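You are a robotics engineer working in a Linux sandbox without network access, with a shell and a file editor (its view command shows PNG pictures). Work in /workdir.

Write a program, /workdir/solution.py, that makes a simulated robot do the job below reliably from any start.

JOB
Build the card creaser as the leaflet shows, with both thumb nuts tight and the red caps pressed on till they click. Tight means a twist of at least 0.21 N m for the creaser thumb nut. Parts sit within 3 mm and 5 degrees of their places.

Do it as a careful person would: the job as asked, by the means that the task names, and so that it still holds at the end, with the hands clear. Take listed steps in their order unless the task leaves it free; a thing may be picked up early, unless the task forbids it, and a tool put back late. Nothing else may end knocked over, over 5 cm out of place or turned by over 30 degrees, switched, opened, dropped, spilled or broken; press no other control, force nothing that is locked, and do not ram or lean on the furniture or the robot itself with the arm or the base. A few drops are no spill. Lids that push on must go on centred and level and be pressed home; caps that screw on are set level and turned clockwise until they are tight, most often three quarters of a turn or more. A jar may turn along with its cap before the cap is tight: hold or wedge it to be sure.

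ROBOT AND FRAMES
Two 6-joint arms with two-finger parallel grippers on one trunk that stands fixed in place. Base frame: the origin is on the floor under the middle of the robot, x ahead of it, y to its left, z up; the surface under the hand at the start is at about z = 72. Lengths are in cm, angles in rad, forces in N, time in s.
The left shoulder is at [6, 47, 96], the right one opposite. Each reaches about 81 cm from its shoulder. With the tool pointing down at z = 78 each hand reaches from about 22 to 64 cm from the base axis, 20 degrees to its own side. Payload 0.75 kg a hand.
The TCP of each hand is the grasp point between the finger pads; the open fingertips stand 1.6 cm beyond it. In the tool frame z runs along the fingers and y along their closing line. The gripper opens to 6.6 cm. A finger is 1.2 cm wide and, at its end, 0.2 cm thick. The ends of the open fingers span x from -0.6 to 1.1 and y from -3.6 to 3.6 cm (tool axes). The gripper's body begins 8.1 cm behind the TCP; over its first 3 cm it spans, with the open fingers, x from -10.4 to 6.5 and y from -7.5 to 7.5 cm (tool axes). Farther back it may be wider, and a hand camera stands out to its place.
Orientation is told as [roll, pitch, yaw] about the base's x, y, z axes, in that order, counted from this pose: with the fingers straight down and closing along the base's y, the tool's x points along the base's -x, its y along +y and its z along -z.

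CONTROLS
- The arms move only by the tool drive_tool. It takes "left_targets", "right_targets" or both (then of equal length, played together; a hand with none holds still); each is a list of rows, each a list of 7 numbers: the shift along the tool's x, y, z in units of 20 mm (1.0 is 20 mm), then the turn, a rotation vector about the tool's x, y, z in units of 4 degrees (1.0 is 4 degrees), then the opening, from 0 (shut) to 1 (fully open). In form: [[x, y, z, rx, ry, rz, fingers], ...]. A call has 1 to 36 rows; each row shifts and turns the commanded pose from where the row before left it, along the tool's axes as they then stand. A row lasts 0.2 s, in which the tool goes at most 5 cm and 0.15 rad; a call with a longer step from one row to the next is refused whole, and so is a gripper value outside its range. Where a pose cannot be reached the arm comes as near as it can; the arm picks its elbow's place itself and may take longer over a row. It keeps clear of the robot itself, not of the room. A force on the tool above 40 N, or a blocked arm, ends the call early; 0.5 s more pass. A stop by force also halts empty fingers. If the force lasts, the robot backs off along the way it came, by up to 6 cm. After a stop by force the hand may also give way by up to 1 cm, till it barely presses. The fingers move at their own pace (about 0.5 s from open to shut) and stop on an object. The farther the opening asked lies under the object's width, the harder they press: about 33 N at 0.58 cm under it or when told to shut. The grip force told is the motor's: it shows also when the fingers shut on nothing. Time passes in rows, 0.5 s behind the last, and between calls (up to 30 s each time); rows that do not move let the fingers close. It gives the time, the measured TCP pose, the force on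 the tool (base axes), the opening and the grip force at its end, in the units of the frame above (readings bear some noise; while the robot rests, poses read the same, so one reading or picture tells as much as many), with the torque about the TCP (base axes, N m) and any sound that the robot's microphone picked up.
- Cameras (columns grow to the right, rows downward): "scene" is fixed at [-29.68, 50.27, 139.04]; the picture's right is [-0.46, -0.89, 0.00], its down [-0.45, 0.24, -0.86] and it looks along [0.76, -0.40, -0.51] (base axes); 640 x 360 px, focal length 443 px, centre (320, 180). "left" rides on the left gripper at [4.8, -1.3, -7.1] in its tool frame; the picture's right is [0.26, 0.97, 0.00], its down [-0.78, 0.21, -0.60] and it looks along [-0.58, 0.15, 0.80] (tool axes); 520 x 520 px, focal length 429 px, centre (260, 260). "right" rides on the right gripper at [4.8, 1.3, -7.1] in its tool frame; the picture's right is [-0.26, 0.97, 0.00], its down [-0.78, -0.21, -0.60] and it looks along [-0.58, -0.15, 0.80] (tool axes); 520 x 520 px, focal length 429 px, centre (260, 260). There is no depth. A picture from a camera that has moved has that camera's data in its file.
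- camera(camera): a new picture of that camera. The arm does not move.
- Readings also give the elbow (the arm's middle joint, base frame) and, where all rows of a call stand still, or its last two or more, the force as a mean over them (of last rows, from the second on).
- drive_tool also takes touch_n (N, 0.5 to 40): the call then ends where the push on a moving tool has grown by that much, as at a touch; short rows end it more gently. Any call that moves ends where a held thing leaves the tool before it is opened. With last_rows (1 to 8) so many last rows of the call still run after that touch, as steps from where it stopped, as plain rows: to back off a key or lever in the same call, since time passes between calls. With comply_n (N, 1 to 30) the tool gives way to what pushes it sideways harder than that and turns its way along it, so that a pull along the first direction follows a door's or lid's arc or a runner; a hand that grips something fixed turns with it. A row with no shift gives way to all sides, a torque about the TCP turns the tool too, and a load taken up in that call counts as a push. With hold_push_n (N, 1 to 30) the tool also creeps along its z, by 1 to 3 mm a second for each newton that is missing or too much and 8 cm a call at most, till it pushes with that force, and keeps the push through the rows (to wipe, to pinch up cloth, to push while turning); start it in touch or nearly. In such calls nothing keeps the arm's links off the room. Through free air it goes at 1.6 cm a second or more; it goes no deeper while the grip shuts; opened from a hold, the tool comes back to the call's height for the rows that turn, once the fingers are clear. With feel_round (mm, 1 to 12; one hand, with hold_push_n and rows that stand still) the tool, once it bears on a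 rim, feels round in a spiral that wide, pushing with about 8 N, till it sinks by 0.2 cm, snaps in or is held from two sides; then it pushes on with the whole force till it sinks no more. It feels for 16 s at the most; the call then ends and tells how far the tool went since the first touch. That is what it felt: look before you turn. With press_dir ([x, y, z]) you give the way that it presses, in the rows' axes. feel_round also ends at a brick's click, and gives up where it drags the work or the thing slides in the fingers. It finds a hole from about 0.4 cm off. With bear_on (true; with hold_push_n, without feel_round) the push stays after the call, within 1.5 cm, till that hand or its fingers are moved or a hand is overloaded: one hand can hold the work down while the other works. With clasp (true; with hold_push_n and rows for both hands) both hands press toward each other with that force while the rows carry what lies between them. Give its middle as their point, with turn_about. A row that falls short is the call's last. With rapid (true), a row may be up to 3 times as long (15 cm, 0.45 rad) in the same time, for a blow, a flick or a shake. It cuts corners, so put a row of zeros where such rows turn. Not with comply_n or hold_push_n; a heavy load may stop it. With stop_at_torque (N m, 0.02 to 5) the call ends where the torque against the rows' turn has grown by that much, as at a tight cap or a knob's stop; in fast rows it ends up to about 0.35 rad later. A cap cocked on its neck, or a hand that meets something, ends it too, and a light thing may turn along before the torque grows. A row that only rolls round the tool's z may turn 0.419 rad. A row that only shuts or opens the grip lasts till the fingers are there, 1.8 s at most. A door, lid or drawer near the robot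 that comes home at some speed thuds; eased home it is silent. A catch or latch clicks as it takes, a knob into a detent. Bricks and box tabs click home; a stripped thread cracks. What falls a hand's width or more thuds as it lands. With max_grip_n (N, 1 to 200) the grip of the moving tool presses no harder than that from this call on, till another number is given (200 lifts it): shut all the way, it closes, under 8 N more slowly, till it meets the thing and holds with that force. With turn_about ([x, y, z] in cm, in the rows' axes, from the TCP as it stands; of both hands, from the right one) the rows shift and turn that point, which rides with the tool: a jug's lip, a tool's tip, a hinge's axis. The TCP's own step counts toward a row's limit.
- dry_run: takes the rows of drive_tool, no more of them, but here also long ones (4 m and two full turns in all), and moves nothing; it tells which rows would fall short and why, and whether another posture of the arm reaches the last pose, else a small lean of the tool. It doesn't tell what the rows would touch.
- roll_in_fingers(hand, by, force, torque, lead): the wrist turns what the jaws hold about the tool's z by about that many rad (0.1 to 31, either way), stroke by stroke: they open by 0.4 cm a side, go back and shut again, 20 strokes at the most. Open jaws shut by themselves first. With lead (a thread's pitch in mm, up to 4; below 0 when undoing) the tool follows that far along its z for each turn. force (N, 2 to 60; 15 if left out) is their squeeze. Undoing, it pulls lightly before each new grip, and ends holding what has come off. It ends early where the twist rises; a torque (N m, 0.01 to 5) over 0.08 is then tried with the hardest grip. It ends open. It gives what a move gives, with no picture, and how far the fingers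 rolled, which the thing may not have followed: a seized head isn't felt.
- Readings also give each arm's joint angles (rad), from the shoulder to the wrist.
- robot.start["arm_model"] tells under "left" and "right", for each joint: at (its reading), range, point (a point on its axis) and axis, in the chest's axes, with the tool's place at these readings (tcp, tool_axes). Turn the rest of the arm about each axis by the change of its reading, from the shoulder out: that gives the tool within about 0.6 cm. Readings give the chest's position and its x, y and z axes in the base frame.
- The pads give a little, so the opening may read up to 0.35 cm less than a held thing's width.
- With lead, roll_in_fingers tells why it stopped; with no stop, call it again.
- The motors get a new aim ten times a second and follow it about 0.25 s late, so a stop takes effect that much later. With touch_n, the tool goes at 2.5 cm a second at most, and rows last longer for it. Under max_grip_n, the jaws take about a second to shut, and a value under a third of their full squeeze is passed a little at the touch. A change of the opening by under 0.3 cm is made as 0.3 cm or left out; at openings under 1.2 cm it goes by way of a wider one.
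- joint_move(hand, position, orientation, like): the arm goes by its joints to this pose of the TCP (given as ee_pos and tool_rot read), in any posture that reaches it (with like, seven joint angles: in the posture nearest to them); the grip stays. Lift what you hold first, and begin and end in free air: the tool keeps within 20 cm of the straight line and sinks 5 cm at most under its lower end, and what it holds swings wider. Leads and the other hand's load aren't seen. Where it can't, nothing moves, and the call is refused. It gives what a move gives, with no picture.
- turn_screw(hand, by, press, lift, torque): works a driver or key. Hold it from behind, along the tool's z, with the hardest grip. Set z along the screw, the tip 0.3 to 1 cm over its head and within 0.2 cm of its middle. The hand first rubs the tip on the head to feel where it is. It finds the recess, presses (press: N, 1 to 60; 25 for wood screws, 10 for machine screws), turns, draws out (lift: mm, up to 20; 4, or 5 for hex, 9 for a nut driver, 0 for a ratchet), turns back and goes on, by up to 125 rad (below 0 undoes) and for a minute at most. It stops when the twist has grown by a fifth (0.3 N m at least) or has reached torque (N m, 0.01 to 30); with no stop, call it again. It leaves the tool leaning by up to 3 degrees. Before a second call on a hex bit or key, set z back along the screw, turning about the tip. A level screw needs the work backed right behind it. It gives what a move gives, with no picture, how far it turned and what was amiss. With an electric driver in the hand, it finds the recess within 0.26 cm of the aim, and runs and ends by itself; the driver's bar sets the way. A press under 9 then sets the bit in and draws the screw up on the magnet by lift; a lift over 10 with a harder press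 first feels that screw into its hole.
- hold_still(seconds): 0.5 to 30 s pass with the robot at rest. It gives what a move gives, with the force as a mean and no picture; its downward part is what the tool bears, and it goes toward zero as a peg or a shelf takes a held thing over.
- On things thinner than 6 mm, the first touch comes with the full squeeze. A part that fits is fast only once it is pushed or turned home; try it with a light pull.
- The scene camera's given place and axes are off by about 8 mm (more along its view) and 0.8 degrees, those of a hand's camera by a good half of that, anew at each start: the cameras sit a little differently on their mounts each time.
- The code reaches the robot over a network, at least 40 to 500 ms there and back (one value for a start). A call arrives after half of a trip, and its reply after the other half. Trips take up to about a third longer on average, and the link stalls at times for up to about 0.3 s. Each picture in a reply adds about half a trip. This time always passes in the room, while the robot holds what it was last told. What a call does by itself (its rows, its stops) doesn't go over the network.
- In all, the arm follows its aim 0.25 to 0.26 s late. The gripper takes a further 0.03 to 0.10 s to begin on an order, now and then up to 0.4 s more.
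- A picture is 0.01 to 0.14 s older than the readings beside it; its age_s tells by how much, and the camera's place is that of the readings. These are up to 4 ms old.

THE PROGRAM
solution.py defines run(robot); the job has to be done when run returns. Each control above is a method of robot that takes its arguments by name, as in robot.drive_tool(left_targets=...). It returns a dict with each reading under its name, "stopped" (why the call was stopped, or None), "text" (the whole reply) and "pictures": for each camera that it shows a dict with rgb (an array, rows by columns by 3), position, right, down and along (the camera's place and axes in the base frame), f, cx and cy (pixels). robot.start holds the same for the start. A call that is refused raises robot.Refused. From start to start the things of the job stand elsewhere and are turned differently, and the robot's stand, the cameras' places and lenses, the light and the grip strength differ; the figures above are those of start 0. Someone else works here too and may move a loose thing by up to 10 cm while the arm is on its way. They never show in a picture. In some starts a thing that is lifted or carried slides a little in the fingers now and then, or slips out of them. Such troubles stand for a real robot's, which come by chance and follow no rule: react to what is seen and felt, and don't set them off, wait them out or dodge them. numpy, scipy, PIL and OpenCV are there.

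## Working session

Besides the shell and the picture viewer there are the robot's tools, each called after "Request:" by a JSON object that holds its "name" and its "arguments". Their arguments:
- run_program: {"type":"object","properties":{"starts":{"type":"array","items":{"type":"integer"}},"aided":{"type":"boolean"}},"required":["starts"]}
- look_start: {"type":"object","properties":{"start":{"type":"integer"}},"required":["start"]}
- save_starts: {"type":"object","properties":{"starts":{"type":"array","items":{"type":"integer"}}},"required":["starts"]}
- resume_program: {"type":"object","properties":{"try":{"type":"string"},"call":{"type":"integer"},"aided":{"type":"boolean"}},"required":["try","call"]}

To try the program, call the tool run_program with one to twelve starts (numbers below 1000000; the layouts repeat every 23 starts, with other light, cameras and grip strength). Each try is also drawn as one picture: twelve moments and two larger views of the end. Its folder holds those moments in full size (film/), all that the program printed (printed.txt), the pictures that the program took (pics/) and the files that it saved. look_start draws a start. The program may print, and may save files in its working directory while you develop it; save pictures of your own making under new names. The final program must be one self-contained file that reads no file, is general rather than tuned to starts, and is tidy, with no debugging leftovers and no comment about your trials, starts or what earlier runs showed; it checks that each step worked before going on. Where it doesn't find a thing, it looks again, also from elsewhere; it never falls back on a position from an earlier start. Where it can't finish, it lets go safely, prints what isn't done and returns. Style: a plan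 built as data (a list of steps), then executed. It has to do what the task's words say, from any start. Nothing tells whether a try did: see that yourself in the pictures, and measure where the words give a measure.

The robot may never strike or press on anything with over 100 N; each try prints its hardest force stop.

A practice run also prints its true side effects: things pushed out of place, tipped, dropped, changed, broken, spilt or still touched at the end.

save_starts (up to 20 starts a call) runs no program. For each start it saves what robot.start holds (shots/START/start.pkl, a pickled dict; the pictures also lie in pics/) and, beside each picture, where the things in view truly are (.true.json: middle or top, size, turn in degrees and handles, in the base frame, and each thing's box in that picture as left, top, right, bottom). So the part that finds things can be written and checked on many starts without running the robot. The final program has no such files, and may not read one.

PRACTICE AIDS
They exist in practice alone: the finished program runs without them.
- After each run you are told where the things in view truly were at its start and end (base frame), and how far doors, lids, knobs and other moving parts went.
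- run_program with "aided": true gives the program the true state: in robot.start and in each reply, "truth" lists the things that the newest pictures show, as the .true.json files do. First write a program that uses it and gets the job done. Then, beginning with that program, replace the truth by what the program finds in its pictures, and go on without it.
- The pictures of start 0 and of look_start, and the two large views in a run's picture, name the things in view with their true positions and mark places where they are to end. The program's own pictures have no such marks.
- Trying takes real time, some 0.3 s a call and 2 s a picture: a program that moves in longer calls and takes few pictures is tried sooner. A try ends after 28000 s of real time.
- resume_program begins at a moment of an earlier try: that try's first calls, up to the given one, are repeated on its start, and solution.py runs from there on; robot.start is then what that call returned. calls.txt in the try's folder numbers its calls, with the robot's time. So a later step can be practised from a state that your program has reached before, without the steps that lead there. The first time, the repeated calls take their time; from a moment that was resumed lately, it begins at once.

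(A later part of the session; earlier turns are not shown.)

```bash
cd /workdir && cat src/d_links.py src/d_room.py src/e_arm.py
```

```text
# ---------------------------------------------------------------- the arm's geometry

TOOL_IN_WRIST = np.array([-Z, Y, X]).T
JOINT_AXES, MOTORS = (2, 1, 1, 0, 1, 0), [0, 1, 3, 4, 5, 6]


def about(axis, by):
    """Rotations about one of the three coordinate axes."""
    i, j = (axis + 1) % 3, (axis + 2) % 3
    out = np.zeros(np.shape(by) + (3, 3))
    out[..., axis, axis], out[..., i, i], out[..., j, j] = 1, np.cos(by), np.cos(by)
    out[..., j, i], out[..., i, j] = np.sin(by), -np.sin(by)
    return out


class Links:
    """One arm's kinematics. Its joints are counted from the arm stretched out level along x, elbow up."""
    LOW = np.array([-2.0, -2.4, 0.45, -1.9, 0.25, -2.95])
    HIGH = np.array([2.0, -0.2, 2.5, 1.9, 2.1, 2.95])

    def __init__(self, model, chest):
        shoulder, elbow, wrist = np.array(model["point"])[[1, 3, 5]]
        self.shoulder = shoulder + chest
        self.lengths = norm(elbow - shoulder), norm(wrist - elbow), norm(model["tcp"] - wrist)
        tool = pose(np.add(model["tcp"], chest), Rotation.from_matrix(np.transpose(model["tool_axes"])).as_matrix())
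        joints = self.joints(tool)
        self.signs = np.sign((self.jacobian(joints)[3:].T * np.array(model["axis"])[MOTORS]).sum(1))
        self.zeros = joints - self.signs * np.array(model["at"])[MOTORS]

    def from_readings(self, angles, position):
        """The joints that the motors' angles tell, refined by the tool's more finely read position."""
        joints = self.zeros + self.signs * np.array(angles)[MOTORS]
        return joints + np.linalg.pinv(self.jacobian(joints)[:3]) @ (position - self.tool(joints)[:3, 3])

    def jacobian(self, joints):
        here, *moved = self.tool(joints + 1e-5 * np.eye(7, 6, -1))
        return np.array([difference(frame, here) for frame in moved]).T / 1e-5

    def tool(self, joints):
        rotation, place = np.eye(3), self.shoulder
        for k, length in enumerate((0, self.lengths[0], self.lengths[1], 0, 0, self.lengths[2])):
            rotation = rotation @ about(JOINT_AXES[k], joints[..., k])
            place = place + length * rotation[..., 0]
        return pose(place, rotation @ TOOL_IN_WRIST)

    def joints(self, tool, least_bend=0.0):
        """The joints for tool poses; a pose beyond reach is drawn in till the elbow has the least bend."""
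        upper, fore, hand = self.lengths
        link = tool[..., :3, :3] @ TOOL_IN_WRIST.T
        x, y, z = np.moveaxis(tool[..., :3, 3] - hand * link[..., 0] - self.shoulder, -1, 0)
        bend = np.arccos(np.clip((x * x + y * y + z * z - upper ** 2 - fore ** 2) / (2 * upper * fore), -1, 1))
        bend = np.maximum(bend, least_bend)
        pitch = -np.arctan2(z, np.hypot(x, y)) - np.arctan2(fore * np.sin(bend), upper + fore * np.cos(bend))
        swing = np.arctan2(y, x)
        m = about(1, -pitch - bend) @ about(2, -swing) @ link
        return np.stack([swing, pitch, bend, np.arctan2(m[..., 1, 0], -m[..., 2, 0]),
                         np.arccos(np.clip(m[..., 0, 0], -1, 1)), np.arctan2(m[..., 0, 1], m[..., 0, 2])], -1)

    def strain(self, joints):
        """How awkward postures are: near 0 when easy, infinite beyond the joints' range."""
        room = np.minimum(joints - self.LOW, self.HIGH - joints)
        cost = (np.maximum(0.3 - room, 0) ** 2).sum(-1) / 0.09 + 0.2 * joints[..., 3] ** 2 + 0.03 * joints[..., 5] ** 2
        return np.where((room > 0).all(-1), cost, np.inf)


# ---------------------------------------------------------------- the gripper and the room it needs

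OPEN_GAP = 6.6
FINGERS_DOWN = np.diag([-1.0, 1.0, -1.0])
FINGER_SECTIONS = ((1.6, 0.337, 0.5, -0.007, 0.164), (-4.0, -0.14, 2.06, 0.56, 2.68), (-5.6, 0, 2.8, 0.7, 3.4),
                   (-7.8, 0, 2.6, 0.7, 3.6))
GRIPPER_BLOCKS = (((-2.6, -7.5, -10.2), (2.6, 7.5, -7.8)), ((-10.4, -2.3, -13.5), (-5.0, 2.3, -9.3)),
                  ((2.6, -2.2, -9.5), (6.4, 2.2, -7.1)), ((-5.0, -2.5, -20.0), (3.0, 2.5, -10.2)))


@dataclass(eq=False)
class Thing:
    shape: Shape
    pose: np.ndarray


def finger_section(gap, side, z, middle, half, inner, outer):
    return [(middle + way * half, side * (gap / 2 + y), z) for way in (-1, 1) for y in (inner, outer)]


def finger_corners(gap, side, sections=2):
    """The corners of a finger in the tool frame: four at its tip, then four at each section further back."""
    return np.array([corner for section in FINGER_SECTIONS[:sections] for corner in finger_section(gap, side, *section)])


def face_points(low, high, spacing):
    grid = np.array(list(itertools.product(*(np.linspace(a, b, int((b - a) / spacing) + 2) for a, b in zip(low, high)))))
    return grid[(np.isclose(grid, low) | np.isclose(grid, high)).any(1)]


@functools.cache
def gripper_balls(gap):
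    """Balls (x, y, z, radius) that cover the gripper's surface, in the tool frame."""
    balls, sections = [], np.array(FINGER_SECTIONS[::-1])
    for z, side in itertools.product((1.6, 1.2, 0.7, 0.1, -0.6, -1.4, -2.2, -3.1, -4, -4.8, -5.6, -6.6), (1, -1)):
        corners = np.array(finger_section(gap, side, *(np.interp(z, sections[:, 0], c) for c in sections.T)))
        rim = np.unique(face_points(corners.min(0), corners.max(0), 0.9), axis=0)
        balls.append(np.c_[rim, np.full(len(rim), 0.05 * (1.6 - z))])
    for low, high in GRIPPER_BLOCKS:
        faces = face_points(low, high, 1.3 if high[2] > -8 else 2.2)
        balls.append(np.c_[faces, np.full(len(faces), 0.6 if high[2] > -8 else 1.0)])
    return np.vstack(balls)


def part_balls(kind, in_hand):
    """Points on the outside of a held part, as balls in the tool frame."""
    points = face_points(-kind.shape.half, kind.shape.half, 0.8)
    if kind.shape.turned:
        points[:, :2] *= np.minimum(kind.width / 2 / np.maximum(np.linalg.norm(points[:, :2], axis=1, keepdims=True), 1e-6), 1)
    return np.c_[apply(in_hand, points), np.zeros(len(points))]


def clearance(tools, balls, things, most=3.0):
    """For each tool pose, how far the balls stay from the table and the things; no more than most is told."""
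    points = balls[:, :3] @ np.swapaxes(tools[:, :3, :3], 1, 2) + tools[:, None, :3, 3]
    room = np.minimum(points[..., 2] - TABLE_Z - balls[:, 3], most)
    radii, lowest, highest = np.broadcast_to(balls[:, 3], room.shape), points.min(1), points.max(1)
    for thing in things:
        corners = apply(thing.pose, thing.shape.corners)
        low, high = corners.min(0) - most, corners.max(0) + most
        rows = np.flatnonzero(((highest > low) & (lowest < high)).all(1))
        row, ball = np.nonzero(((points[rows] > low) & (points[rows] < high)).all(-1))
        near = rows[row], ball
        room[near] = np.minimum(room[near], thing.shape.distance(apply(inverse(thing.pose), points[near])) - radii[near])
    return room.min(1)


def facing(heading, tilt):
    """Tool rotations with the fingers tilted from straight down toward a heading, and closing level across it."""
    return about(2, heading) @ about(1, np.negative(tilt)) @ FINGERS_DOWN


def free_path(links, start, goal, balls, things):
    """The lowest smooth arc between two postures that stays clear, or None."""
    ends = links.tool(np.array([start, goal]))
    count = int(np.clip(2 * norm(difference(*ends) * (1, 1, 1, 8, 8, 8)), 20, 90))
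    t, end_room = np.linspace(0, 1, count)[:, None], clearance(ends, balls, things)
    blend = np.hstack([(1 - t) ** 3, 3 * t * (1 - t) ** 2, 3 * t * t * (1 - t), t ** 3])
    detours = [[0 * Z] + [by * way for by in (5, 11, 18, 27) for way in (Z, -end[:3, 2])] for end in ends]
    detours = sorted(itertools.product(*detours), key=lambda lifts: norm(lifts[0]) + norm(lifts[1]))
    for margin, lifts in itertools.product((2.6, 1.2, 0.5), detours):
        vias = links.joints(shifted(ends, np.array(lifts)), least_bend=links.LOW[2])
        path = blend @ np.array([start, *np.clip(vias, links.LOW, links.HIGH), goal])
        tools = links.tool(path)
        way = np.r_[0, np.cumsum(np.linalg.norm(np.diff(tools[:, :3, 3], axis=0), axis=1))]
        near_ends = np.minimum(end_room[0] + 0.07 * margin * way, end_room[1] + 0.07 * margin * (way[-1] - way)) - 0.3
        if (clearance(tools, balls, things) > np.minimum(near_ends, margin)).all():
            return path
    return None


# ---------------------------------------------------------------- driving an arm

ROW_SHIFT, ROW_TURN, CALL_ROWS = 2.0, np.radians(4), 36


def picture_pose(picture):
    axes = np.array([picture["right"], picture["down"], picture["along"]]).T
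    return pose(picture["position"], Rotation.from_matrix(axes).as_matrix())


def between(start, end, count):
    """Evenly spaced poses on the straight way from start to end."""
    change, shares = difference(end, start), np.linspace(0, 1, count)[:, None]
    return pose(start[:3, 3] + shares * change[:3], turn(shares * change[3:]) @ start[:3, :3])


def steps_of(poses):
    """Shift and turn from each pose to the next, in the axes of the former."""
    steps = inverse(poses[:-1]) @ poses[1:]
    return steps[:, :3, 3], rotvec(steps[:, :3, :3])


class Arm:
    """One arm, worked in true joints: the motors' readings plus an offset that calibration finds.

    A soft joint stays behind its command by its sag, and by its play against the way it last moved;
    at rest it slowly creeps out of that play. Commands lead the wanted joints by as much.
    """
    CREEP_SECONDS = 40
    FINE_JOINTS = [1, 3, 4, 5]
    STIFFNESS = np.array([250, 250, 250, 75, 75, 30])

    def __init__(self, robot, hand):
        self.robot, self.hand = robot, hand
        self.links = Links(robot.start["arm_model"][hand], robot.start["chest position"])
        self.offset, self.sag, self.lead = np.zeros((3, 6))
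        self.reply, self.opening, self.touching, self.snapped = robot.start, OPEN_GAP, False, False
        self.held, self.in_hand = None, None
        self.wait(1.5)
        self.command = self.read
        self.given_mount = inverse(self.tool) @ picture_pose(robot.camera(camera=hand)["pictures"][hand])
        self.mount = self.given_mount

    def note(self, reply):
        self.lead = self.lead * np.exp((self.reply["clock"] - reply["clock"]) / self.CREEP_SECONDS)
        self.reply = reply
        self.read = self.links.from_readings(reply[self.hand + "_joint angles"], reply[self.hand + "_ee_pos"])
        self.gap = reply[self.hand + "_finger_gap"]
        self.force, self.twist = np.array(reply[self.hand + "_contact_force"]), reply[self.hand + "_torque"][2]
        self.snapped |= "snap" in str(reply.get("heard")) or "click" in str(reply.get("heard"))
        if self.held is not None:
            self.held.pose = self.tool @ self.in_hand

    @property
    def joints(self):
        return self.read + self.offset

    @property
    def tool(self):
        return self.links.tool(self.joints)

    @property
    def play(self):
        reach = norm((self.tool[:3, 3] - self.links.shoulder)[:2])
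        return np.array([3.0, 0.23 * reach, 6.0, 2.2, 2.6, 2.5]) * 1e-3

    @property
    def balls(self):
        """Balls round the gripper and what it holds."""
        balls = gripper_balls(round(max(self.gap, self.opening), 1))
        return balls if self.held is None else np.vstack([balls, part_balls(self.held.kind, self.in_hand)])

    def wait(self, seconds):
        self.note(self.robot.hold_still(seconds=seconds))

    def send(self, commands, **options):
        """Plays one row for each commanded posture."""
        shifts, turns = steps_of(self.links.tool(np.vstack([self.command, commands])))
        rows = np.c_[shifts / ROW_SHIFT, turns / ROW_TURN, np.full(len(shifts), np.clip(self.opening / OPEN_GAP, 0, 1))]
        try:
            self.note(self.robot.drive_tool(**{self.hand + "_targets": rows.tolist()}, **options))
        except self.robot.Refused as refusal:
            raise Setback(f"the robot refused a move ({refusal})") from refusal
        cut_short = bool(self.reply["stopped"]) or any("out of reach" in key for key in self.reply)
        self.command, self.lead = (self.read, np.zeros(6)) if cut_short else (commands[-1], self.lead)
        if self.held is not None and self.gap < 0.15:
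            lost, self.held = self.held, None
            lost.score = 0
            raise Setback(f"the {lost.kind.name} isn't in the fingers")
        if cut_short and not options:
            raise Setback(f"the {self.hand} arm was stopped on its way")

    def follow(self, path, speed, **options):
        """Moves through postures, the first being the present one, easing in and out at up to speed cm a row."""
        if not self.touching:
            self.sag = self.command - (path[0] - self.offset) - self.lead * self.play
        leads = np.array(list(itertools.accumulate(
            np.diff(path, axis=0), lambda lead, step: np.clip(lead + step / 1e-3, -1, 1), initial=self.lead)))
        commands = np.vstack([self.command, path - self.offset + self.sag + leads * self.play])
        shifts, turns = steps_of(self.links.tool(commands))
        way = np.r_[0, np.cumsum(np.maximum(np.linalg.norm(shifts, axis=1), 27 * np.linalg.norm(turns, axis=1)) + 1e-9)]
        count = int(1.6 * way[-1] / speed) + 2
        calls = -(-count // (CALL_ROWS - 1))
        ease = (1 - np.cos(np.linspace(0, np.pi, -(-count // calls) + 1))) / 2
        for call in range(calls):
            marks = (call + np.r_[ease[1:], 1]) / calls * way[-1]
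            self.send(np.stack([np.interp(marks, way, column) for column in commands.T], 1), **options)
            if self.reply["stopped"]:
                return
        self.lead = leads[-1]

    def glide(self, goal, speed=0.8):
        """Moves the tool straight to a pose. A turn too small to be made reliably is left out."""
        start = self.tool
        if norm(difference(goal, start)[3:]) < 0.009:
            start = pose(start[:3, 3], goal[:3, :3])
        self.follow(self.links.joints(between(start, goal, 25)), speed)

    def nudge(self, goal, speed=0.3):
        """A short move to a pose's place and heading by the shoulder's lift and the wrist, which is steadier than by all joints."""
        change, wanted = np.zeros(6), [0, 1, 2, 5]
        change[self.FINE_JOINTS] = np.linalg.solve(self.links.jacobian(self.joints)[np.ix_(wanted, self.FINE_JOINTS)],
                                                   difference(goal, self.tool)[wanted])
        self.follow(np.linspace(self.joints, self.joints + change, 8), speed)

    def settle(self, goal, sideways, upward, heading=0.03, tries=4):
        """Brings the tool to a pose, to within so much."""
        for _ in range(tries):
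            miss = difference(goal, self.tool)
            if norm(miss[:2]) > 0.4 or abs(miss[2]) > 1 or norm(miss[3:5]) > 0.025:
                self.glide(goal, 0.5)
            elif norm(miss[:2]) > sideways or abs(miss[2]) > upward or abs(miss[5]) > heading:
                self.nudge(goal)

    def press(self, newtons):
        """Leans straight down by so much more, each joint giving way under its own share of the load."""
        command = self.command - self.links.jacobian(self.joints)[2] * newtons / 100 / self.STIFFNESS
        self.send(np.vstack([np.linspace(self.command, command, int(abs(newtons) / 1.5) + 3)[1:], command]))

    def set_fingers(self, opening):
        self.opening = opening
        self.send(np.tile(self.command, (2, 1)))

    def look(self):
        self.wait(0.5)
        return View(self.robot.camera(camera=self.hand)["pictures"][self.hand], self)
```

```bash
cd /workdir && cat src/f_view.py src/g_calibrate.py src/h_find.py
```

```text
# ---------------------------------------------------------------- pictures

class View:
    """A hand camera's picture, with the posture it was taken in."""

    def __init__(self, picture, arm):
        self.image = cv2.GaussianBlur(picture["rgb"].astype(np.float32), (0, 0), 0.6)
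        self.focal, self.centre = picture["f"], np.array([picture["cx"], picture["cy"]]) - 0.5
        self.arm, self.gap, self.likenesses = arm, arm.gap, {}
        self.read = arm.links.joints(picture_pose(picture) @ inverse(arm.given_mount))
        self.refresh()

    def refresh(self):
        """Places the camera by the arm's present calibration and masks the fingers."""
        self.tool = self.arm.links.tool(self.read + self.arm.offset)
        self.camera, self.fingers = self.tool @ self.arm.mount, {}
        for side in (1, -1):
            covered = np.zeros(self.image.shape[:2], np.uint8)
            corners = self.project(finger_corners(self.gap, side, 3), self.arm.mount)
            cv2.fillConvexPoly(covered, cv2.convexHull(corners.astype(np.int32)), 1)
            self.fingers[side] = cv2.dilate(covered, np.ones((9, 9))) > 0

    def moved(self, tool):
        """This view's geometry for another pose of the tool, to tell what would show from there."""
        view = copy.copy(self)
        view.tool, view.camera = tool, tool @ self.arm.mount
        return view

    @property
    def eye(self):
        return self.camera[:3, 3]

    def project(self, points, camera=None):
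        camera = self.camera if camera is None else camera
        seen = (points - camera[:3, 3]) @ camera[:3, :3]
        return seen[..., :2] / np.maximum(seen[..., 2:], 0.5) * self.focal + self.centre

    def ray(self, pixels):
        flat = (np.asarray(pixels, float) - self.centre) / self.focal
        return unit(np.concatenate([flat, np.ones_like(flat[..., :1])], -1) @ self.camera[:3, :3].T)

    def on_plane(self, pixels, z):
        rays = self.ray(pixels)
        return self.eye + rays * (z - self.eye[2]) / np.minimum(rays[..., 2:], -0.05)

    def inside(self, pixels, border=3):
        return ((pixels > border) & (pixels < np.array(self.image.shape[1::-1]) - 1 - border)).all(-1)

    def pick(self, array, pixels):
        columns, rows = np.moveaxis(np.clip(pixels + 0.5, 0, np.array(self.image.shape[1::-1]) - 1).astype(int), -1, 0)
        return array[rows, columns]

    def shows(self, points):
        """Which of the points are in the picture; a line of sight that stays between the pads passes the fingers."""
        pixels, aside = self.project(points), (points - self.tool[:3, 3]) @ self.tool[:3, 1]
        shown = self.inside(pixels) & ((points - self.eye) @ self.camera[:3, 2] > 1)
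        for side, covered in self.fingers.items():
            shown &= ~self.pick(covered, pixels) | (np.maximum(side * aside - 0.2, side * self.arm.mount[1, 3]) < self.gap / 2)
        return shown

    def sees(self, points, others):
        """Which of the points show in the picture and aren't hidden by other things."""
        seen = self.shows(points)
        for other in others:
            back = inverse(other.pose)
            own, eye = apply(back, points), apply(back, self.eye)
            if len(own) and other.shape.may_hide(own, eye):
                seen &= ~other.shape.hides(own, eye, skin=-0.03)
        return seen

    def likeness(self, kind):
        """For each pixel, how like the kind's colour it is, from 0 to 1."""
        if kind not in self.likenesses:
            colours = np.log(self.image / self.arm.grey + 0.05)
            tones = colours @ np.array([[1 / 3, 1, 0], [1 / 3, -1, 1], [1 / 3, 0, -1]], np.float32)
            apart = np.min([(((tones - middle) / spread) ** 2).sum(-1) for middle, spread in np.float32(kind.tones)], 0)
            self.likenesses[kind] = np.exp(-0.5 * apart).astype(np.float16)
        return self.likenesses[kind]

    def find_edges(self, points, tangents, reach, camera=None, slip=0):
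        """Searches across projected edge points for the picture's edges, about reach pixels far.

        Gives the pixels, the ways searched, how far along these an edge lies, and its strength from 0 to 1.
        """
        pixels = self.project(points, camera)
        along = unit(self.project(points + 0.01 * tangents, camera) - pixels)
        pixels, across = pixels + slip, along[:, ::-1] * (1, -1)
        ticks = np.arange(-int(2 * reach + 3), int(2 * reach + 3) + 1)
        line = (pixels[:, None] + ticks[:, None] * across[:, None]).astype(np.float32)
        colours = sum(cv2.remap(self.image, line + (side * along[:, None]).astype(np.float32), None, cv2.INTER_LINEAR,
                                borderMode=cv2.BORDER_REPLICATE) for side in (-1.5, 0, 1.5)) / 3
        slope = np.linalg.norm(colours[:, 2:] - colours[:, :-2], axis=2)
        before, here, after, ticks = slope[:, :-2], slope[:, 1:-1], slope[:, 2:], ticks[2:-2]
        faint = 4 + 0.22 * colours.mean((1, 2))[:, None]
        strength = np.where((here >= before) & (here > after) & (here > faint / 3), here / (here + faint), 0)
        best = np.arange(len(points)), (strength * np.exp(-0.5 * (ticks / reach) ** 2)).argmax(1)
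        fine = 0.5 * (before - after)[best] / np.minimum((before - 2 * here + after)[best], -1e-6)
        return pixels, across, ticks[best[1]] + np.clip(fine, -1, 1), strength[best]

    def leverage(self, points, across):
        """How far points move across their edges, in pixels, for each cm they shift."""
        seen = (points - self.eye) @ self.camera[:3, :3]
        inward = -(across * seen[:, :2]).sum(1) / seen[:, 2]
        return (np.c_[across, inward] * self.focal / seen[:, 2:]) @ self.camera[:3, :3].T


@dataclass
class Fit:
    """A pose fitted to pictures, and the number of edge points that it rests on.

    support is the share of these points at which an edge was found; hole is that share among the points
    round holes, and level among those that tell how high the shape is.
    """
    pose: np.ndarray
    count: int = 0
    support: float = 0.0
    hole: float = 0.0
    level: float = 0.0


def visible_edges(shape, place, view, others, spacing):
    eye = apply(inverse(place), view.eye)
    points, tangents, holes = shape.edges(eye, spacing * norm(eye) / view.focal)
    points, tangents = apply(place, points), tangents @ place[:3, :3].T
    seen = view.sees(points, others)
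    return points[seen], tangents[seen], holes[seen]


def fit_edges(shape, start, views, reaches, leeway, others=(), spacing=4, slack=0.01, axes=np.eye(3)):
    """Moves a shape from a starting pose till its edges lie on those of the pictures.

    leeway tells how far it may be expected to shift along and turn about the axes, and slack by how many
    pixels each picture may be off as a whole; others are things that may hide the shape.
    """
    place, slips = start, np.zeros((len(views), 2))
    turned = block_diag(axes, axes, np.eye(slips.size))
    stiffness = turned / np.square(np.r_[leeway, np.repeat(np.broadcast_to(slack, len(views)), 2)]) @ turned.T
    for reach in reaches:
        rows = []
        for view, slip, own in zip(views, slips, np.eye(len(views))):
            points, tangents, holes = visible_edges(shape, place, view, others, spacing)
            if len(points):
                _, across, offsets, strength = view.find_edges(points, tangents, reach, slip=slip)
                lever = view.leverage(points, across)
                rows.append(np.c_[lever, np.cross(points - place[:3, 3], lever), np.kron(own, across),
                                  offsets, strength, holes])
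        if not rows:
            return Fit(start)
        rows = np.vstack(rows)
        jacobian, (offsets, strength, holes), change = rows[:, :-3], rows[:, -3:].T, np.zeros(len(stiffness))
        gone = np.r_[difference(place, start), slips.ravel()]
        for _ in range(3):
            misses = offsets - jacobian @ change
            weights = strength / (1 + (misses / reach) ** 2) ** 2 / max(reach, 1) ** 2
            change += np.linalg.solve(jacobian.T @ (jacobian * weights[:, None]) + stiffness,
                                      jacobian.T @ (weights * misses) - stiffness @ (gone + change))
        place, slips = nudged(place, change), slips + change[6:].reshape(-1, 2)
    found = np.minimum(strength / 0.4, 1) * np.exp(-0.5 * ((offsets - jacobian @ change) / 0.8) ** 2)
    lifts = jacobian[:, 2] ** 2
    return Fit(place, len(found), found.mean(), (found @ holes + 1.8) / (holes.sum() + 3), found @ lifts / (lifts.sum() + 300))


# ---------------------------------------------------------------- finding the base and calibrating on it

MAP_STEP = 0.5
BASE_MIDDLE = np.array([-1.62, 0, 0])


def base_guesses(view, yaws):
    """Poses at which a plate of the base's size is bluer than what lies on each side of it, the likeliest first."""
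    ticks, guesses = np.arange(-30, 31) * MAP_STEP, []
    around = np.stack(np.broadcast_arrays(ticks[:, None], ticks, 0), -1)
    for z in PLATE_Z + np.array([0, -2.5, 2.5]):
        ground = np.stack(np.broadcast_arrays(np.arange(10, 85, MAP_STEP)[:, None], np.arange(-60, 60, MAP_STEP), z), -1)
        colours = np.log(view.pick(view.image, view.project(ground)) + 8)
        blueness, shown = colours[..., 2] - colours[..., 0], view.shows(ground)
        if shown.sum() < 500:
            continue
        low, high = np.percentile(blueness[shown], (10, 90))
        blueness = (np.clip((blueness - low) / (high - low) * 3 - 1.5, -1, 1) * shown).astype(np.float32)
        for yaw in yaws:
            own = (around @ turn(yaw * Z))[..., :2]
            beyond = np.abs(own) - (5.56, 9.48)
            sides = [(way * own[..., k] > 0) & (np.abs(beyond[..., k] - 1.7) < 1.2) & (beyond[..., 1 - k] < 0)
                     for k in (0, 1) for way in (1, -1)]
            plate, *sides = [cv2.filter2D(blueness, -1, area / area.sum(), borderType=cv2.BORDER_CONSTANT)
                             for area in [beyond.max(-1) < 0, *sides]]
            match = 2 * plate - np.mean(sides, 0) - np.max(sides, 0)
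            best = np.unravel_index(match.argmax(), match.shape)
            guesses.append((match[best], pose(ground[best] - turn(yaw * Z) @ BASE_MIDDLE, turn(yaw * Z))))
    return [place for _, place in sorted(guesses, key=lambda guess: -guess[0])]


def sight_base(view, guesses):
    """The base's pose as one picture and a still uncertain camera pose make it out, or None."""
    fits = []
    for lean, guess in itertools.product((0 * X, X, -X, Y, -Y), guesses):
        fit = fit_edges(BASE, nudged(guess, np.r_[0, 0, 0, 0.07 * lean]), [view], (14, 12, 10, 8, 6, 4, 3, 2, 1.5, 1),
                        (3, 3, 3, 0.1, 0.1, 0.1), spacing=7)
        if fit.count > 100 and fit.support > 0.7:
            fits.append(fit)
            if fit.support > 0.88:
                break
    return max(fits, key=lambda fit: fit.support).pose if fits else None


def finger_edges(view):
    """Points and tangents, in the tool frame, of the fingers' outline in a picture."""
    found = []
    for side in (1, -1):
        corners = finger_corners(view.gap, side)
        hull = cv2.convexHull(view.project(corners, view.arm.mount).astype(np.float32), returnPoints=False).ravel()
        found += [segment(corners[i], corners[j], 0.2) for i, j in zip(hull, np.roll(hull, 1)) if min(i, j) < 4]
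    points, tangents = np.vstack([edge[0] for edge in found]), np.vstack([edge[1] for edge in found])
    seen = view.inside(view.project(points, view.arm.mount))
    return points[seen], tangents[seen]


def calibrate(arms, sightings, base, finger_reaches=()):
    """Finds the joints' offsets, the cameras' mounts and the base's pose that explain all sightings of the base.

    A sighting is a view with the base's pose in its camera's frame. With finger_reaches the outline of the
    fingers in these views ties each mount to its tool. Gives the base's pose and each sighting's miss in pixels.
    """
    marks = np.array([(x, y, 0) for x in (-7, 4) for y in (-9, 9)] + [(0, y, POST_TOP) for y in (POST_Y, -POST_Y)])
    usual = np.r_[20, 20, 1, np.tile([0.02, 0.02, 0.02, 0.07, 0.07, 0.07, 0.4, 0.4, 0.4, 0.007, 0.007, 0.007], 2)]
    level = levelled(base, PLATE_Z)

    def unpack(x):
        own = dict(zip(arms, x[3:].reshape(2, 12)))
        return (nudged(level, np.r_[x[:2], 0, 0, 0, x[2]]),
                {arm: (own[arm][:6], nudged(arm.given_mount, own[arm][6:])) for arm in arms})

    def residuals(x, outlines):
        place, settings = unpack(x)
        misses = []
        for view, seen in sightings:
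            offset, mount = settings[view.arm]
            misses.append((view.project(apply(place, marks), view.arm.links.tool(view.read + offset) @ mount)
                           - view.project(apply(seen, marks), pose())).ravel())
        for view, points, across, targets in outlines:
            misses.append(((view.project(points, settings[view.arm][1]) - targets) * across).sum(1))
        return np.concatenate([x / usual, *misses])

    x = np.r_[0, 0, 0, np.ravel([np.r_[arm.offset, difference(arm.mount, arm.given_mount)] for arm in arms])]
    for reach in (None, *finger_reaches):
        outlines, weights = [], [np.ones(len(x) + 2 * len(marks) * len(sightings))]
        for view, _ in sightings if reach else ():
            points, tangents = finger_edges(view)
            pixels, across, offsets, strength = view.find_edges(points, tangents, reach, view.arm.mount)
            outlines.append((view, points, across, pixels + offsets[:, None] * across))
            weights.append(0.1 * strength)
        weights = np.concatenate(weights)
        scales = np.r_[np.full(len(x), 1e3), np.full(2 * len(marks) * len(sightings), 6 if reach else 300)]
        x = solve_robustly(lambda x: residuals(x, outlines), x, weights,
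                           np.r_[scales, np.full(len(weights) - len(scales), reach or 1)], 2 if reach else 4)
        for arm, setting in unpack(x)[1].items():
            arm.offset, arm.mount = setting
    misses = residuals(x, [])[len(x):].reshape(len(sightings), -1)
    return unpack(x)[0], np.sqrt((misses ** 2).mean(1))


# ---------------------------------------------------------------- finding parts

SURE, LIKELY = 0.72, 0.45


@dataclass(eq=False)
class Part:
    kind: Kind
    pose: np.ndarray
    score: float = 1.0

    @property
    def shape(self):
        return self.kind.shape

    @property
    def centre(self):
        return self.pose[:3, 3]

    @property
    def axis(self):
        return self.pose[:3, 2]


def rests(kind):
    """The ways in which a part may lie about: the heights at which its outline shows, and its rotations."""
    half, yaws = kind.shape.half, about(2, np.radians(np.arange(0, 180, 6)))
    if kind is GUIDE:
        return [(BOARD_Z + np.array([3.5, 6, 8.2]), yaws)]
    if kind is BRIDGE:
        return [([BOARD_Z + 2 * half[2]], yaws)]
    levels = np.array([0.2, 2 * half[2]] if kind is SLEEVE else [1.5 * half[2]])
    return [(BOARD_Z + levels, np.eye(3)[None]), ([TABLE_Z + 1.5 * half[0]], yaws[::2] @ about(1, np.pi / 2))]


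def colour_map(kind, views, ground):
    """How like the kind's colour each point looks, with near and steep views counting most."""
    votes, weights = 0, 1e-5
    for view in views:
        sight = view.eye - ground
        weight = view.shows(ground) * sight[..., 2] ** 2 / (sight ** 2).sum(-1) ** 2
        votes, weights = votes + weight * view.pick(view.likeness(kind), view.project(ground)), weights + weight
    return (votes / weights).astype(np.float32)


def colour_seeds(kind, views, low, high, count):
    """Poses between two corners at which the views agree on a patch of the part's colour and outline."""
    seeds, step = [], 0.4
    xs, ys = (np.arange(low[k] - 4, high[k] + 4, step) for k in (0, 1))
    grid = np.stack(np.broadcast_arrays(xs[:, None], ys, 0), -1)
    for levels, rotations in rests(kind):
        likeness, matches = np.mean([colour_map(kind, views, grid + z * Z) for z in levels], 0), []
        for rotation in rotations:
            size = int(norm(kind.shape.half) / step) + 4
            patch = np.zeros((2 * size + 1,) * 2, np.uint8)
            corners = (kind.shape.corners @ rotation.T)[:, 1::-1] / step * 0.9 + size
            cv2.fillConvexPoly(patch, cv2.convexHull(np.round(corners).astype(np.int32)), 1)
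            rim = cv2.dilate(patch, np.ones((7, 7))) - cv2.dilate(patch, np.ones((3, 3)))
            matches.append(cv2.filter2D(likeness, -1, patch / patch.sum() - rim / rim.sum(), borderType=cv2.BORDER_CONSTANT))
        match, best = np.max(matches, 0), np.argmax(matches, 0)
        peaks = (match >= cv2.dilate(match, np.ones((7, 7)))) & (match > 0.08)
        peaks &= ((grid[..., :2] > low) & (grid[..., :2] < high)).all(-1)
        for cell in sorted(zip(*np.nonzero(peaks)), key=lambda cell: -match[cell])[:count]:
            seeds.append(pose(grid[cell] + np.mean(levels) * Z, rotations[best[cell]]))
    return seeds


def best_views(views, point, count):
    """The nearest and steepest views of a point, from sides as different as can be."""
    views, chosen = [view for view in views if view.shows(point)], []
    while views and len(chosen) < count:
        def worth(view):
            sight = view.eye - point
            apart = min([angle(sight, other.eye - point) for other in chosen] + [0.6])
            return (0.2 + apart) * (0.3 + unit(sight)[2]) / norm(sight) * view.shows(point + circle(0, 1.5, 1)[0]).mean()
        chosen.append(max(views, key=worth))
        views.remove(chosen[-1])
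    return chosen


def stand_on(ground, shape, rotation, point):
    """The pose in which a shape, let down over a point, first meets the table or one of the ground's blocks."""
    corners = shape.corners @ rotation.T
    corners = np.vstack([corners, *((corners + np.roll(corners[::-1], k, 0)) / 2 for k in range(2))]) + (*point[:2], 0)
    return pose((*point[:2], (floor_under(ground, corners) - corners[:, 2]).max()), rotation)


def floor_under(ground, points):
    heights = np.full(points.shape[:-1], TABLE_Z)
    for thing in ground:
        own = apply(inverse(thing.pose), points)
        for low, high in thing.shape.blocks:
            over = ((own[..., :2] > low[:2]) & (own[..., :2] < high[:2])).all(-1)
            heights = np.where(over, np.maximum(heights, thing.pose[2, 3] + high[2]), heights)
    return heights


def ways_to_lie(kind, seed, ground):
    """Starting poses for a fit: as the seed has it, leaning from a step in the ground, and each of these upside down."""
    centre, half = seed[:3, 3], kind.shape.half
    around = circle(np.zeros(3), half.max(), half.max() / 3)[0]
    downhill = -(floor_under(ground, centre + around) - TABLE_Z) @ around
    starts = [stand_on(ground, kind.shape, seed[:3, :3], centre)]
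    if norm(downhill) > 0.1 and kind is not SLEEVE:
        upright = seed[:3, :3] if kind is BRIDGE else np.eye(3)
        for lean in {BRIDGE: (0.15, 0.35), WHEEL: (0.45,)}.get(kind, (0.6, 1.0)):
            tilted = turn(np.cross(Z, unit(downhill)) * lean) @ upright
            starts.append(pose((*centre[:2], BOARD_Z + 0.3), tilted))
    return starts if kind.reversible else starts + [start @ pose(rotation=about(0, np.pi)) for start in starts]


def colour_match(kind, place, views, others):
    """How much of what the views show at the part's top has its colour."""
    if not kind.tones:
        return 1.0
    points, likeness = apply(place, 0.8 * kind.shape.corners), []
    points = points[points[:, 2] > points[:, 2].max() - 0.3 * np.ptp(points[:, 2])]
    for view in views:
        likeness += list(view.pick(view.likeness(kind), view.project(points[view.sees(points, others)])))
    return float(np.mean(likeness)) if likeness else 0.0


def fit_part(kind, starts, views, others, slack=2):
    """The part that fits the views best from one of the starting poses; its score is about 1 when all agrees."""
    parts = []
    for start in starts:
        fit = fit_edges(kind.shape, start, views, (12, 9, 6, 4, 3, 2, 1.5, 1), (1, 1, 0.3, 0.3, 0.3, 0.3), others, slack=slack)
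        edges = fit.support + 0.25 * (fit.hole - 0.6)
        parts.append(Part(kind, fit.pose, edges * min(1, colour_match(kind, fit.pose, views, others) / 0.4)))
    return max(parts, key=lambda part: part.score)


def find_parts(kind, views, low, high, ground, others, count):
    """Up to count parts of a kind between two corners, apart from the things already known; the surest first."""
    def apart(place, things):
        return all(thing.shape.distance(apply(inverse(thing.pose), place[:3, 3])) > 0.2 for thing in things)

    solid, parts, doubtful = [thing for thing in others if thing.shape is not BOARD], [], []
    trials = [ways_to_lie(kind, seed, ground) for seed in colour_seeds(kind, views, low, high, count + 10)]
    for shifts in ([0 * X], 0.7 * np.array([X, -X, Y, -Y])):
        for starts in trials:
            if len(parts) < count and apart(starts[0], parts):
                part = fit_part(kind, [shifted(start, shift) for start in starts for shift in shifts],
                                best_views(views, starts[0][:3, 3], 3), others + parts)
                lowest, highest = (stand_on(under, kind.shape, part.pose[:3, :3], part.centre)[2, 3] for under in ([], ground))
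                astray = max(lowest - part.centre[2], part.centre[2] - highest, 0.6) - 0.6
                part.score *= np.exp(-0.5 * (astray / 0.3) ** 2) * apart(part.pose, solid + parts)
                (parts if part.score > SURE else doubtful).append(part)
    for part in sorted(doubtful, key=lambda part: -part.score):
        if len(parts) < count and part.score > LIKELY and apart(part.pose, parts):
            parts.append(part)
    return sorted(parts, key=lambda part: -part.score)


def find_rack(views, low, high, others):
    """The pose of the rack that holds the axles and the guide, found by the guide's colour; or None."""
    fits = []
    for seed in colour_seeds(GUIDE, views, low, high, 3):
        guide = pose((*seed[:2, 3], RACK_TOP + GUIDE_IN_RACK[2]), seed[:3, :3])
        guide = fit_part(GUIDE, [spun(guide, by) for by in (0, 0.5, -0.5)], best_views(views, guide[:3, 3], 3), others).pose
        for by in (0, np.pi):
            rotation = about(2, heading_of(guide) + by)
            start = pose((*(guide[:3, 3] - rotation @ GUIDE_IN_RACK)[:2], RACK_TOP), rotation)
            fits.append(fit_edges(FULL_RACK, start, best_views(views, start[:3, 3], 4), (14, 12, 9, 6, 4, 3, 2, 1.5, 1),
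                                  (1, 1, 0.2, 0.01, 0.01, 0.2), others, 6, slack=2))
    best = max(fits, key=lambda fit: fit.support, default=Fit(None))
    return best.pose if best.support > 0.5 else None
```

```bash
cd /workdir && cat src/i_plan.py src/m_bench.py
```

```text
# ---------------------------------------------------------------- planning grips

FINGER_TIP = np.array([0.337, 0, 1.6])
TILTS = np.radians(np.arange(-140, 141, 10))
DEPTHS = (1.0, 0.7, 0.5, 0.35, 0.2, 0.1)
HOVER, OVER_SEAT, SHOVE_RUN_UP = 4.5, 3.0, 1.6
FLIP = pose(rotation=about(0, np.pi))


@dataclass
class Seat:
    """A place that a part is brought to from above.

    entry: how much higher than at the end it is when it meets its hole, axle or post
    fall: from how high it may be let go
    tip: how far it leans then
    work_left: the cost of the further moves that it needs from there
    """
    pose: np.ndarray
    entry: float = 0.0
    fall: float = 0.0
    tip: float = 0.0
    work_left: float = 0.0


def open_gap(kind, play=1.8):
    return round(min(kind.width + play, OPEN_GAP), 1)


def backed(tools, by):
    """Tool poses drawn back along their fingers."""
    return shifted(tools, -np.asarray(by)[..., None] * tools[..., :3, 2])


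@functools.cache
def grips(kind):
    """Tool poses in a part's frame, with the fingertips just at a hold, and what speaks against each."""
    poses = np.array([pose((x, 0, z), facing(0, tilt)) @ pose(-FINGER_TIP) for x, z in kind.holds for tilt in TILTS])
    costs = np.add.outer(0.3 * np.arange(len(kind.holds)), 0.3 * (TILTS < -0.1)).ravel()
    balls = gripper_balls(open_gap(kind))
    body = balls[balls[:, 2] < -7]
    room = np.array([(kind.shape.distance(apply(backed(grip, -1), body[:, :3])) - body[:, 3]).min() for grip in poses])
    return poses[room > 0.3], costs[room > 0.3]


def posture_cost(links, *stations):
    """How awkward it is for an arm to pass through these poses; the first is the one that it works at."""
    lean, roll = np.arccos(np.clip(-stations[0][..., 2, 2], -1, 1)), np.abs(stations[0][..., 2, 1])
    strain = np.max([links.strain(links.joints(tools)) for tools in stations], 0)
    return np.where((lean < 1.15) & (roll < 0.65), strain + lean ** 2 + 3 * roll ** 2, np.inf)


def room_cost(room):
    return np.where(room > 0.12, 3 * np.maximum(0.8 - room, 0) ** 2, np.inf)


@dataclass
class Pick:
    """A way to take a part: the tool's pose, the opening to come with, and which of the kind's grips results.

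    frame is the part's pose, spun or flipped to suit that grip.
    """
    cost: float
    tool: np.ndarray
    frame: np.ndarray
    gap: float
    grip: int


def squared_up(in_hand):
    """A part's pose in the tool frame once the closing fingers have turned its sides flat against their pads."""
    return pose(FINGER_TIP, turn_onto(in_hand[:3, 1], Y)) @ pose(-FINGER_TIP) @ in_hand


def picks_at(links, kind, place, things, play, skew):
    """The best pick for each grip, with so much play between the open fingers and the hand turned by skew."""
    poses, costs = grips(kind)
    holds = (poses @ pose(FINGER_TIP))[:, :3, 3]
    poses = pose(holds, turn(skew)) @ pose(-holds) @ poses
    frames = np.concatenate([spun(place @ side, kind.spins) for side in (pose(), FLIP)[:1 + kind.reversible]])
    tools = frames @ poses[:, None]
    cost = posture_cost(links, backed(tools, -0.5), shifted(tools, 4 * Z)) + costs[:, None]
    gap = open_gap(kind, play + 3 * norm(skew))
    balls, left = gripper_balls(gap), np.isfinite(cost)
    for depth in DEPTHS:
        pads = [(backed(poses, -depth) @ pose(FINGER_TIP + (0, side * (kind.width / 2 - 0.25), -0.1)))[:, :3, 3] for side in (1, -1)]
        fits = left & (np.max([kind.shape.distance(pad) for pad in pads], 0) < -0.04)[:, None]
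        fits[fits] = clearance(backed(tools[fits], -depth), balls[balls[:, 2] > 0], things, 1) > 0.12
        tools[fits], left = backed(tools[fits], -depth), left & ~fits
        cost[fits] += 3 * max(0.5 - depth, 0) ** 2
    cost[left] = np.inf
    for back in (0, HOVER / 2, HOVER):
        left = np.isfinite(cost)
        cost[left] += room_cost(clearance(backed(tools[left], back), balls[balls[:, 2] <= (2 if back else 0)], things, 1))
    extra = 0.5 * (1.8 - play) + 4 * norm(skew)
    return [Pick(cost[grip, k] + extra, tools[grip, k], frames[k], gap, grip) for grip, k in enumerate(cost.argmin(1))
            if np.isfinite(cost[grip, k])]


def pick_options(links, kind, place, things, thorough=True):
    """The ways to take a part from a place; narrow openings and skewed grips come in only where no easy way is."""
    skews = [way * by * X for way in (1, -1) for by in (0.2, 0.4)]
    if kind is BRIDGE:
        skews = [(roll, 0, way * by) for way in (1, -1) for by in (0.2, 0.4, 0.6) for roll in (0, 0.12, -0.12)]
    picks = []
    for tier in [[(1.8, 0 * X)], [(0.9, 0 * X)], [(0.9, skew) for skew in skews]][:3 if thorough else 1]:
        if min([pick.cost for pick in picks], default=np.inf) > 1.8:
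            picks += [pick for play, skew in tier for pick in picks_at(links, kind, place, things, play, np.array(skew))]
    return picks


def seat_options(links, kind, seat, poses, things):
    """For each grip, the cost of the best way to bring a part to a seat, that tool pose, and how far over it to let go."""
    tipped = about(1, seat.tip)
    tipped = pose((np.abs(tipped[2]) @ kind.shape.half - kind.height / 2) * Z, tipped)
    tools = spun(seat.pose, kind.spins) @ tipped @ poses[:, None]
    cost = posture_cost(links, tools, shifted(tools, (seat.entry + OVER_SEAT) * Z))
    cost += 6 * bool(seat.entry) * np.maximum(np.arccos(np.clip(-tools[..., 2, 2], -1, 1)) - 0.55, 0)
    balls, drop = gripper_balls(open_gap(kind, 0.8)), np.zeros(cost.shape)
    heights = np.r_[np.linspace(seat.entry + 2, 1, int(seat.entry) + 2), 0.5, 0]
    going = np.isfinite(cost)
    for height, above in zip(heights, np.r_[np.inf, heights]):
        room = np.full(cost.shape, np.inf)
        room[going] = clearance(shifted(tools[going], height * Z), balls, things, 1)
        stopped = room < 0.12
        drop[stopped], going = above, going & ~stopped
        cost[going] += room_cost(room[going]) / len(heights) * 3
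    cost = np.where(drop <= seat.fall, cost + 0.5 * drop + abs(seat.tip), np.inf)
    best = np.arange(len(poses)), cost.argmin(1)
    return cost[best], tools[best], drop[best]


def widest_stroke(links, hub, gap, things):
    """The cost and the tool poses of the best clockwise sweep of the fingertips round an upright axis through the hub."""
    strokes, headings = [(np.inf, None)], np.radians(np.arange(360, -360, -5))
    for lean in np.radians([0, 12, 20, 28, 36, 44]):
        tools = pose(hub + 0.5 * np.sin(lean) * Z, facing(headings, lean)) @ pose((-0.15, 0, -FINGER_TIP[2]))
        good = np.isfinite(links.strain(links.joints(tools))) & np.isfinite(links.strain(links.joints(backed(tools, 3))))
        good &= np.abs(links.joints(tools)[:, 5]) < 2.6
        good[good] = clearance(tools[good], gripper_balls(gap), things, 1) > 0.1
        for run in np.split(np.arange(len(good)), np.flatnonzero(~good)):
            if len(run) > 8 and run[0] > 0 and run[-1] < len(good) - 1:
                strokes.append((3 * lean + 20 / len(run), tools[run[1:]]))
    return min(strokes, key=lambda stroke: stroke[0])


def shoves(part, floor):
    """Level pushes on a part: a point beside it at the fingertips' height, the way, and the pose it's likely to end in."""
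    corners = apply(part.pose, part.shape.corners) - part.centre
    spread = np.mean((corners[:, :2] ** 2).sum(1)) / 3
    for heading in heading_of(part.pose) + np.radians(np.arange(0, 360, 90 if part.shape.blocks else 45)):
        way, across = turn(heading * Z).T[:2]
        depth, width = (-corners @ way).max(), (corners @ across).max()
        for offset, length in itertools.product(np.array([0, 0.35, -0.35, 0.7, -0.7] if width > 3 else [0]) * width, (3.5, 7)):
            moved = length / (1 + offset ** 2 / spread)
            start = part.centre + offset * across - (depth + SHOVE_RUN_UP) * way
            start[2] = floor(start + np.outer(np.arange(length + SHOVE_RUN_UP), way)).max() + 0.25
            yield start, (length + SHOVE_RUN_UP - 0.4) * way, nudged(part.pose, np.r_[moved * way, 0, 0, -moved * offset / spread])


def best_shove_pose(links, start, way, part, things):
    """The cost and the tool's pose for a push from a point with the side of the shut fingers."""
    reach = start - links.shoulder
    headings, leans = (a.ravel() for a in np.meshgrid(np.arctan2(reach[1], reach[0]) + np.radians(np.arange(-60, 61, 15)),
                                                      np.radians(np.arange(0, 51, 10))))
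    tools = pose(start + 0.5 * np.sin(leans)[:, None] * Z, facing(headings, leans)) @ pose(-FINGER_TIP)
    cost = posture_cost(links, tools, shifted(tools, way), shifted(tools, HOVER * Z), shifted(tools, way + HOVER * Z))
    cost[tools[:, :3, 2] @ unit(way) < -0.72] = np.inf
    for shift, obstacles in ((0, things + [part]), (way / 2, things), (way, things)):
        left = np.isfinite(cost)
        cost[left] += room_cost(clearance(shifted(tools[left], shift), gripper_balls(0), obstacles, 1)) / 3
    return cost.min(), tools[cost.argmin()]


def resting_places(kind, board, arms, things):
    """Roomy places on the board that suit one arm or both, for each way in which a part can be put down."""
    yaws = about(2, np.radians(np.arange(0, 360, 45)))
    upright, lying = np.eye(3)[None], yaws @ about(1, np.pi / 2)
    rotations = {WHEEL: upright, RING: upright, SLEEVE: [*upright, *lying[:4]], BRIDGE: yaws[:4], AXLE: lying,
                 GUIDE: [*yaws[:4], *lying[:4]]}.get(kind, [*upright, FLIP[:3, :3], *lying])
    (low, high), = BOARD.blocks
    grid = apply(board.pose, np.array(list(itertools.product(np.arange(low[0], high[0]), np.arange(low[1], high[1]), high[2:]))))
    reaches = np.array([np.linalg.norm((grid - arm.links.shoulder)[:, :2], axis=1) for arm in arms])
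    strains = np.maximum(np.abs(np.vstack([reaches, reaches.max(0)]) - 44) - 6, 0) / 6
    seats = []
    for rotation in rotations:
        points = part_balls(kind, pose(rotation=rotation))[:, :3]
        lift, points = -points[:, 2].min() * Z, grid[:, None] + points[::len(points) // 40 + 1] * (1, 1, 0) + 0.7 * Z
        room = np.min([thing.shape.distance(apply(inverse(thing.pose), points)) for thing in things if thing is not board], 0).min(1)
        room = np.where(BOARD.distance(apply(inverse(board.pose), points)).max(1) < 0.71, room, 0)
        inset = np.minimum(*np.abs(apply(inverse(board.pose), grid)[:, :2] - np.array([low, high])[:, None, :2])).min(1)
        cost = np.where(room > 1.2, 0.1 * np.maximum(6.5 - room, 0) ** 2 + 0.1 * np.maximum(6 - inset, 0) ** 2, np.inf) + strains ** 2
        tips = {0, kind.rights_itself, -kind.rights_itself} if rotation[2, 2] > 0.9 else {0}
        seats += [Seat(pose(grid[k] + lift, rotation), fall=0.5 * (kind is not GUIDE), tip=tip)
                  for k in set(cost.argmin(1)) if np.isfinite(cost[0, k]) for tip in tips]
    return seats


# ---------------------------------------------------------------- looking about

AIM_PIXEL = np.array([0.0, -0.13, 1.0])
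CALIBRATION_LOOKS = ((0, -25, 36), (0, 15, 24), (60, 25, 26), (110, -10, 30), (20, 35, 24), (-60, 25, 26),
                     (-110, -10, 26), (-20, -30, 22))
BACKDROP = Shape(blocks=[((30.5, -90, -3), (60, 11, 26)), ((26.5, 11, -3), (60, 48, 26)), ((21.8, 11, 11), (27, 35, 19.5)),
                         ((12, 48, -3), (60, 90, 26))])
WORK_AREA = np.array([(-17, -47), (23, 47)])
PLATFORM = Shape(blocks=[((-30, -90, 0), (19.2, 90, 81.7))])
ANYTHING = Shape(blocks=[((10, -90, 0), (100, 90, 86))])


class Bench:
    """The two arms, and what they know of the things before them."""

    def __init__(self, robot):
        self.arms = {hand: Arm(robot, hand) for hand in HANDS}
        self.fixed, self.parts, self.board, self.creaser = [Thing(ANYTHING, pose())], [], None, None
        self.base, self.sightings, self.parked, self.busy_arm = None, [], set(), None

    def things(self, *but):
        return [thing for thing in self.fixed + self.parts if thing not in but]

    @property
    def ground(self):
        return [self.board, Thing(BASE, self.creaser.pose)]

    def nearest_arm(self, point):
        return min(self.arms.values(), key=lambda arm: norm(point - arm.links.shoulder))

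    def travel(self, arm, goal, speed=3.0):
        """Takes an arm to a posture through free air, with the other one out of its way."""
        for other in self.arms.values():
            if other is not arm:
                self.park(other)
        self.parked.discard(arm)
        self.busy_arm = arm
        self.swing(arm, goal, speed)

    def swing(self, arm, goal, speed):
        path = free_path(arm.links, arm.joints, goal, arm.balls, self.things(arm.held))
        if path is None:
            raise Setback(f"the {arm.hand} arm found no free way")
        arm.follow(path, speed)

    def park(self, arm):
        if arm not in self.parked:
            side = np.sign(arm.links.shoulder[1])
            self.swing(arm, arm.links.joints(pose(arm.links.shoulder + (23, -3 * side, 8), facing(-0.2 * side, 0))), 3.5)
            self.parked.add(arm)

    def viewpoint(self, arm, target, swing, tilt, distance):
        """The posture, as near as can be to the wanted one, whose camera has the target in the picture's clear part.

        swing is the heading counted from the way that the arm reaches.
        """
        swings, tilts, distances = (a.ravel() for a in np.meshgrid(
            swing + np.radians(np.arange(-90, 91, 15)), np.radians(np.arange(-40, 41, 10)), distance * np.array([1, 1.2, 1.45])))
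        reach = target - arm.links.shoulder
        rotations = facing(np.arctan2(reach[1], reach[0]) + swings, tilts)
        aim = arm.mount[:3, 3] + distances[:, None] * (arm.mount[:3, :3] @ unit(AIM_PIXEL))
        tools = pose(target - (rotations @ aim[..., None])[..., 0], rotations)
        joints = arm.links.joints(tools)
        cost = 0.3 * arm.links.strain(joints) + (swings - swing) ** 2 + 3 * (tilts - tilt) ** 2 + 3 * np.log(distances / distance)
        for k in np.argsort(cost)[:np.isfinite(cost).sum()]:
            if clearance(tools[k:k + 1], arm.balls, self.things(arm.held))[0] > 2.5:
                return joints[k]
        raise Setback(f"the {arm.hand} arm can't get a look at {np.round(target)}")

    def look_at(self, arm, target, swing, tilt, distance):
        self.travel(arm, self.viewpoint(arm, np.asarray(target, float), np.radians(swing), np.radians(tilt), distance))
        return arm.look()

    def sight(self, view):
        """Adds a picture to the calibration if it shows the base."""
        if self.base is None:
            guesses = base_guesses(view, np.radians(np.arange(0, 360, 10)))[:6]
        else:
            guesses = [self.base, *base_guesses(view, heading_of(self.base) + np.array([-0.1, 0, 0.1]))[:2]]
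        seen = sight_base(view, guesses)
        if seen is not None:
            self.sightings.append((view, inverse(view.camera) @ seen))
            self.recalibrate(seen if self.base is None else self.base)

    def recalibrate(self, base, finger_reaches=()):
        self.base, misses = calibrate(list(self.arms.values()), self.sightings, base, finger_reaches)
        if misses.max() > 3 and len(misses) > 4:
            del self.sightings[misses.argmax()]
            self.recalibrate(self.base, finger_reaches)

    def survey(self):
        """Finds the base, calibrates each arm on it and takes pictures of all of the board."""
        views = []
        for hand in ("right", "left"):
            arm = self.arms[hand]
            side = np.sign(arm.links.shoulder[1])
            for x, y in itertools.product((43, 55, 32), (0, 18, -12, 35)):
                if self.base is None:
                    self.sight(self.look_at(arm, (x, side * y, PLATE_Z), 0, -20, 42))
            if self.base is None:
                continue
            for look in CALIBRATION_LOOKS:
                views.append(self.look_at(arm, apply(self.base, BASE_MIDDLE + 2 * Z), *look))
                self.sight(views[-1])
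            for x, y, swing in ((-7, 14, 0), (12, 12, 0), (12, 34, 0), (-7, 36, 0)):
                views.append(self.look_at(arm, apply(self.base, np.array([x, side * y, -1.6])), swing, -20, 36))
        self.recalibrate(self.base, (10, 7, 5, 3, 2, 1.5))
        plate = apply(self.base, face_points((-6, -8, 0), (2, 8, 0), 1))
        for view in views:
            view.refresh()
        for arm in self.arms.values():
            arm.grey = np.median(np.vstack([view.pick(view.image, view.project(plate))[view.shows(plate)]
                                            for view in views if view.arm is arm]), 0)
        return views

    def take_stock(self, views):
        low, high = self.base[:2, 3] + WORK_AREA
        self.board, self.creaser = Thing(BOARD, self.base), Thing(BASE, self.base)
        self.fixed = [self.board, self.creaser]
        rack = find_rack(views, low, high, self.fixed)
        self.fixed += [Thing(RACK, rack), Thing(BACKDROP, self.base), Thing(PLATFORM, pose())]
        self.parts = [Part(AXLE, rack @ pose(place)) for place in AXLES_IN_RACK] + [Part(GUIDE, rack @ pose(GUIDE_IN_RACK))]
        for kind in LOOSE_KINDS:
            self.parts += find_parts(kind, views, low, high, self.ground, self.things(), kind.count)
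```

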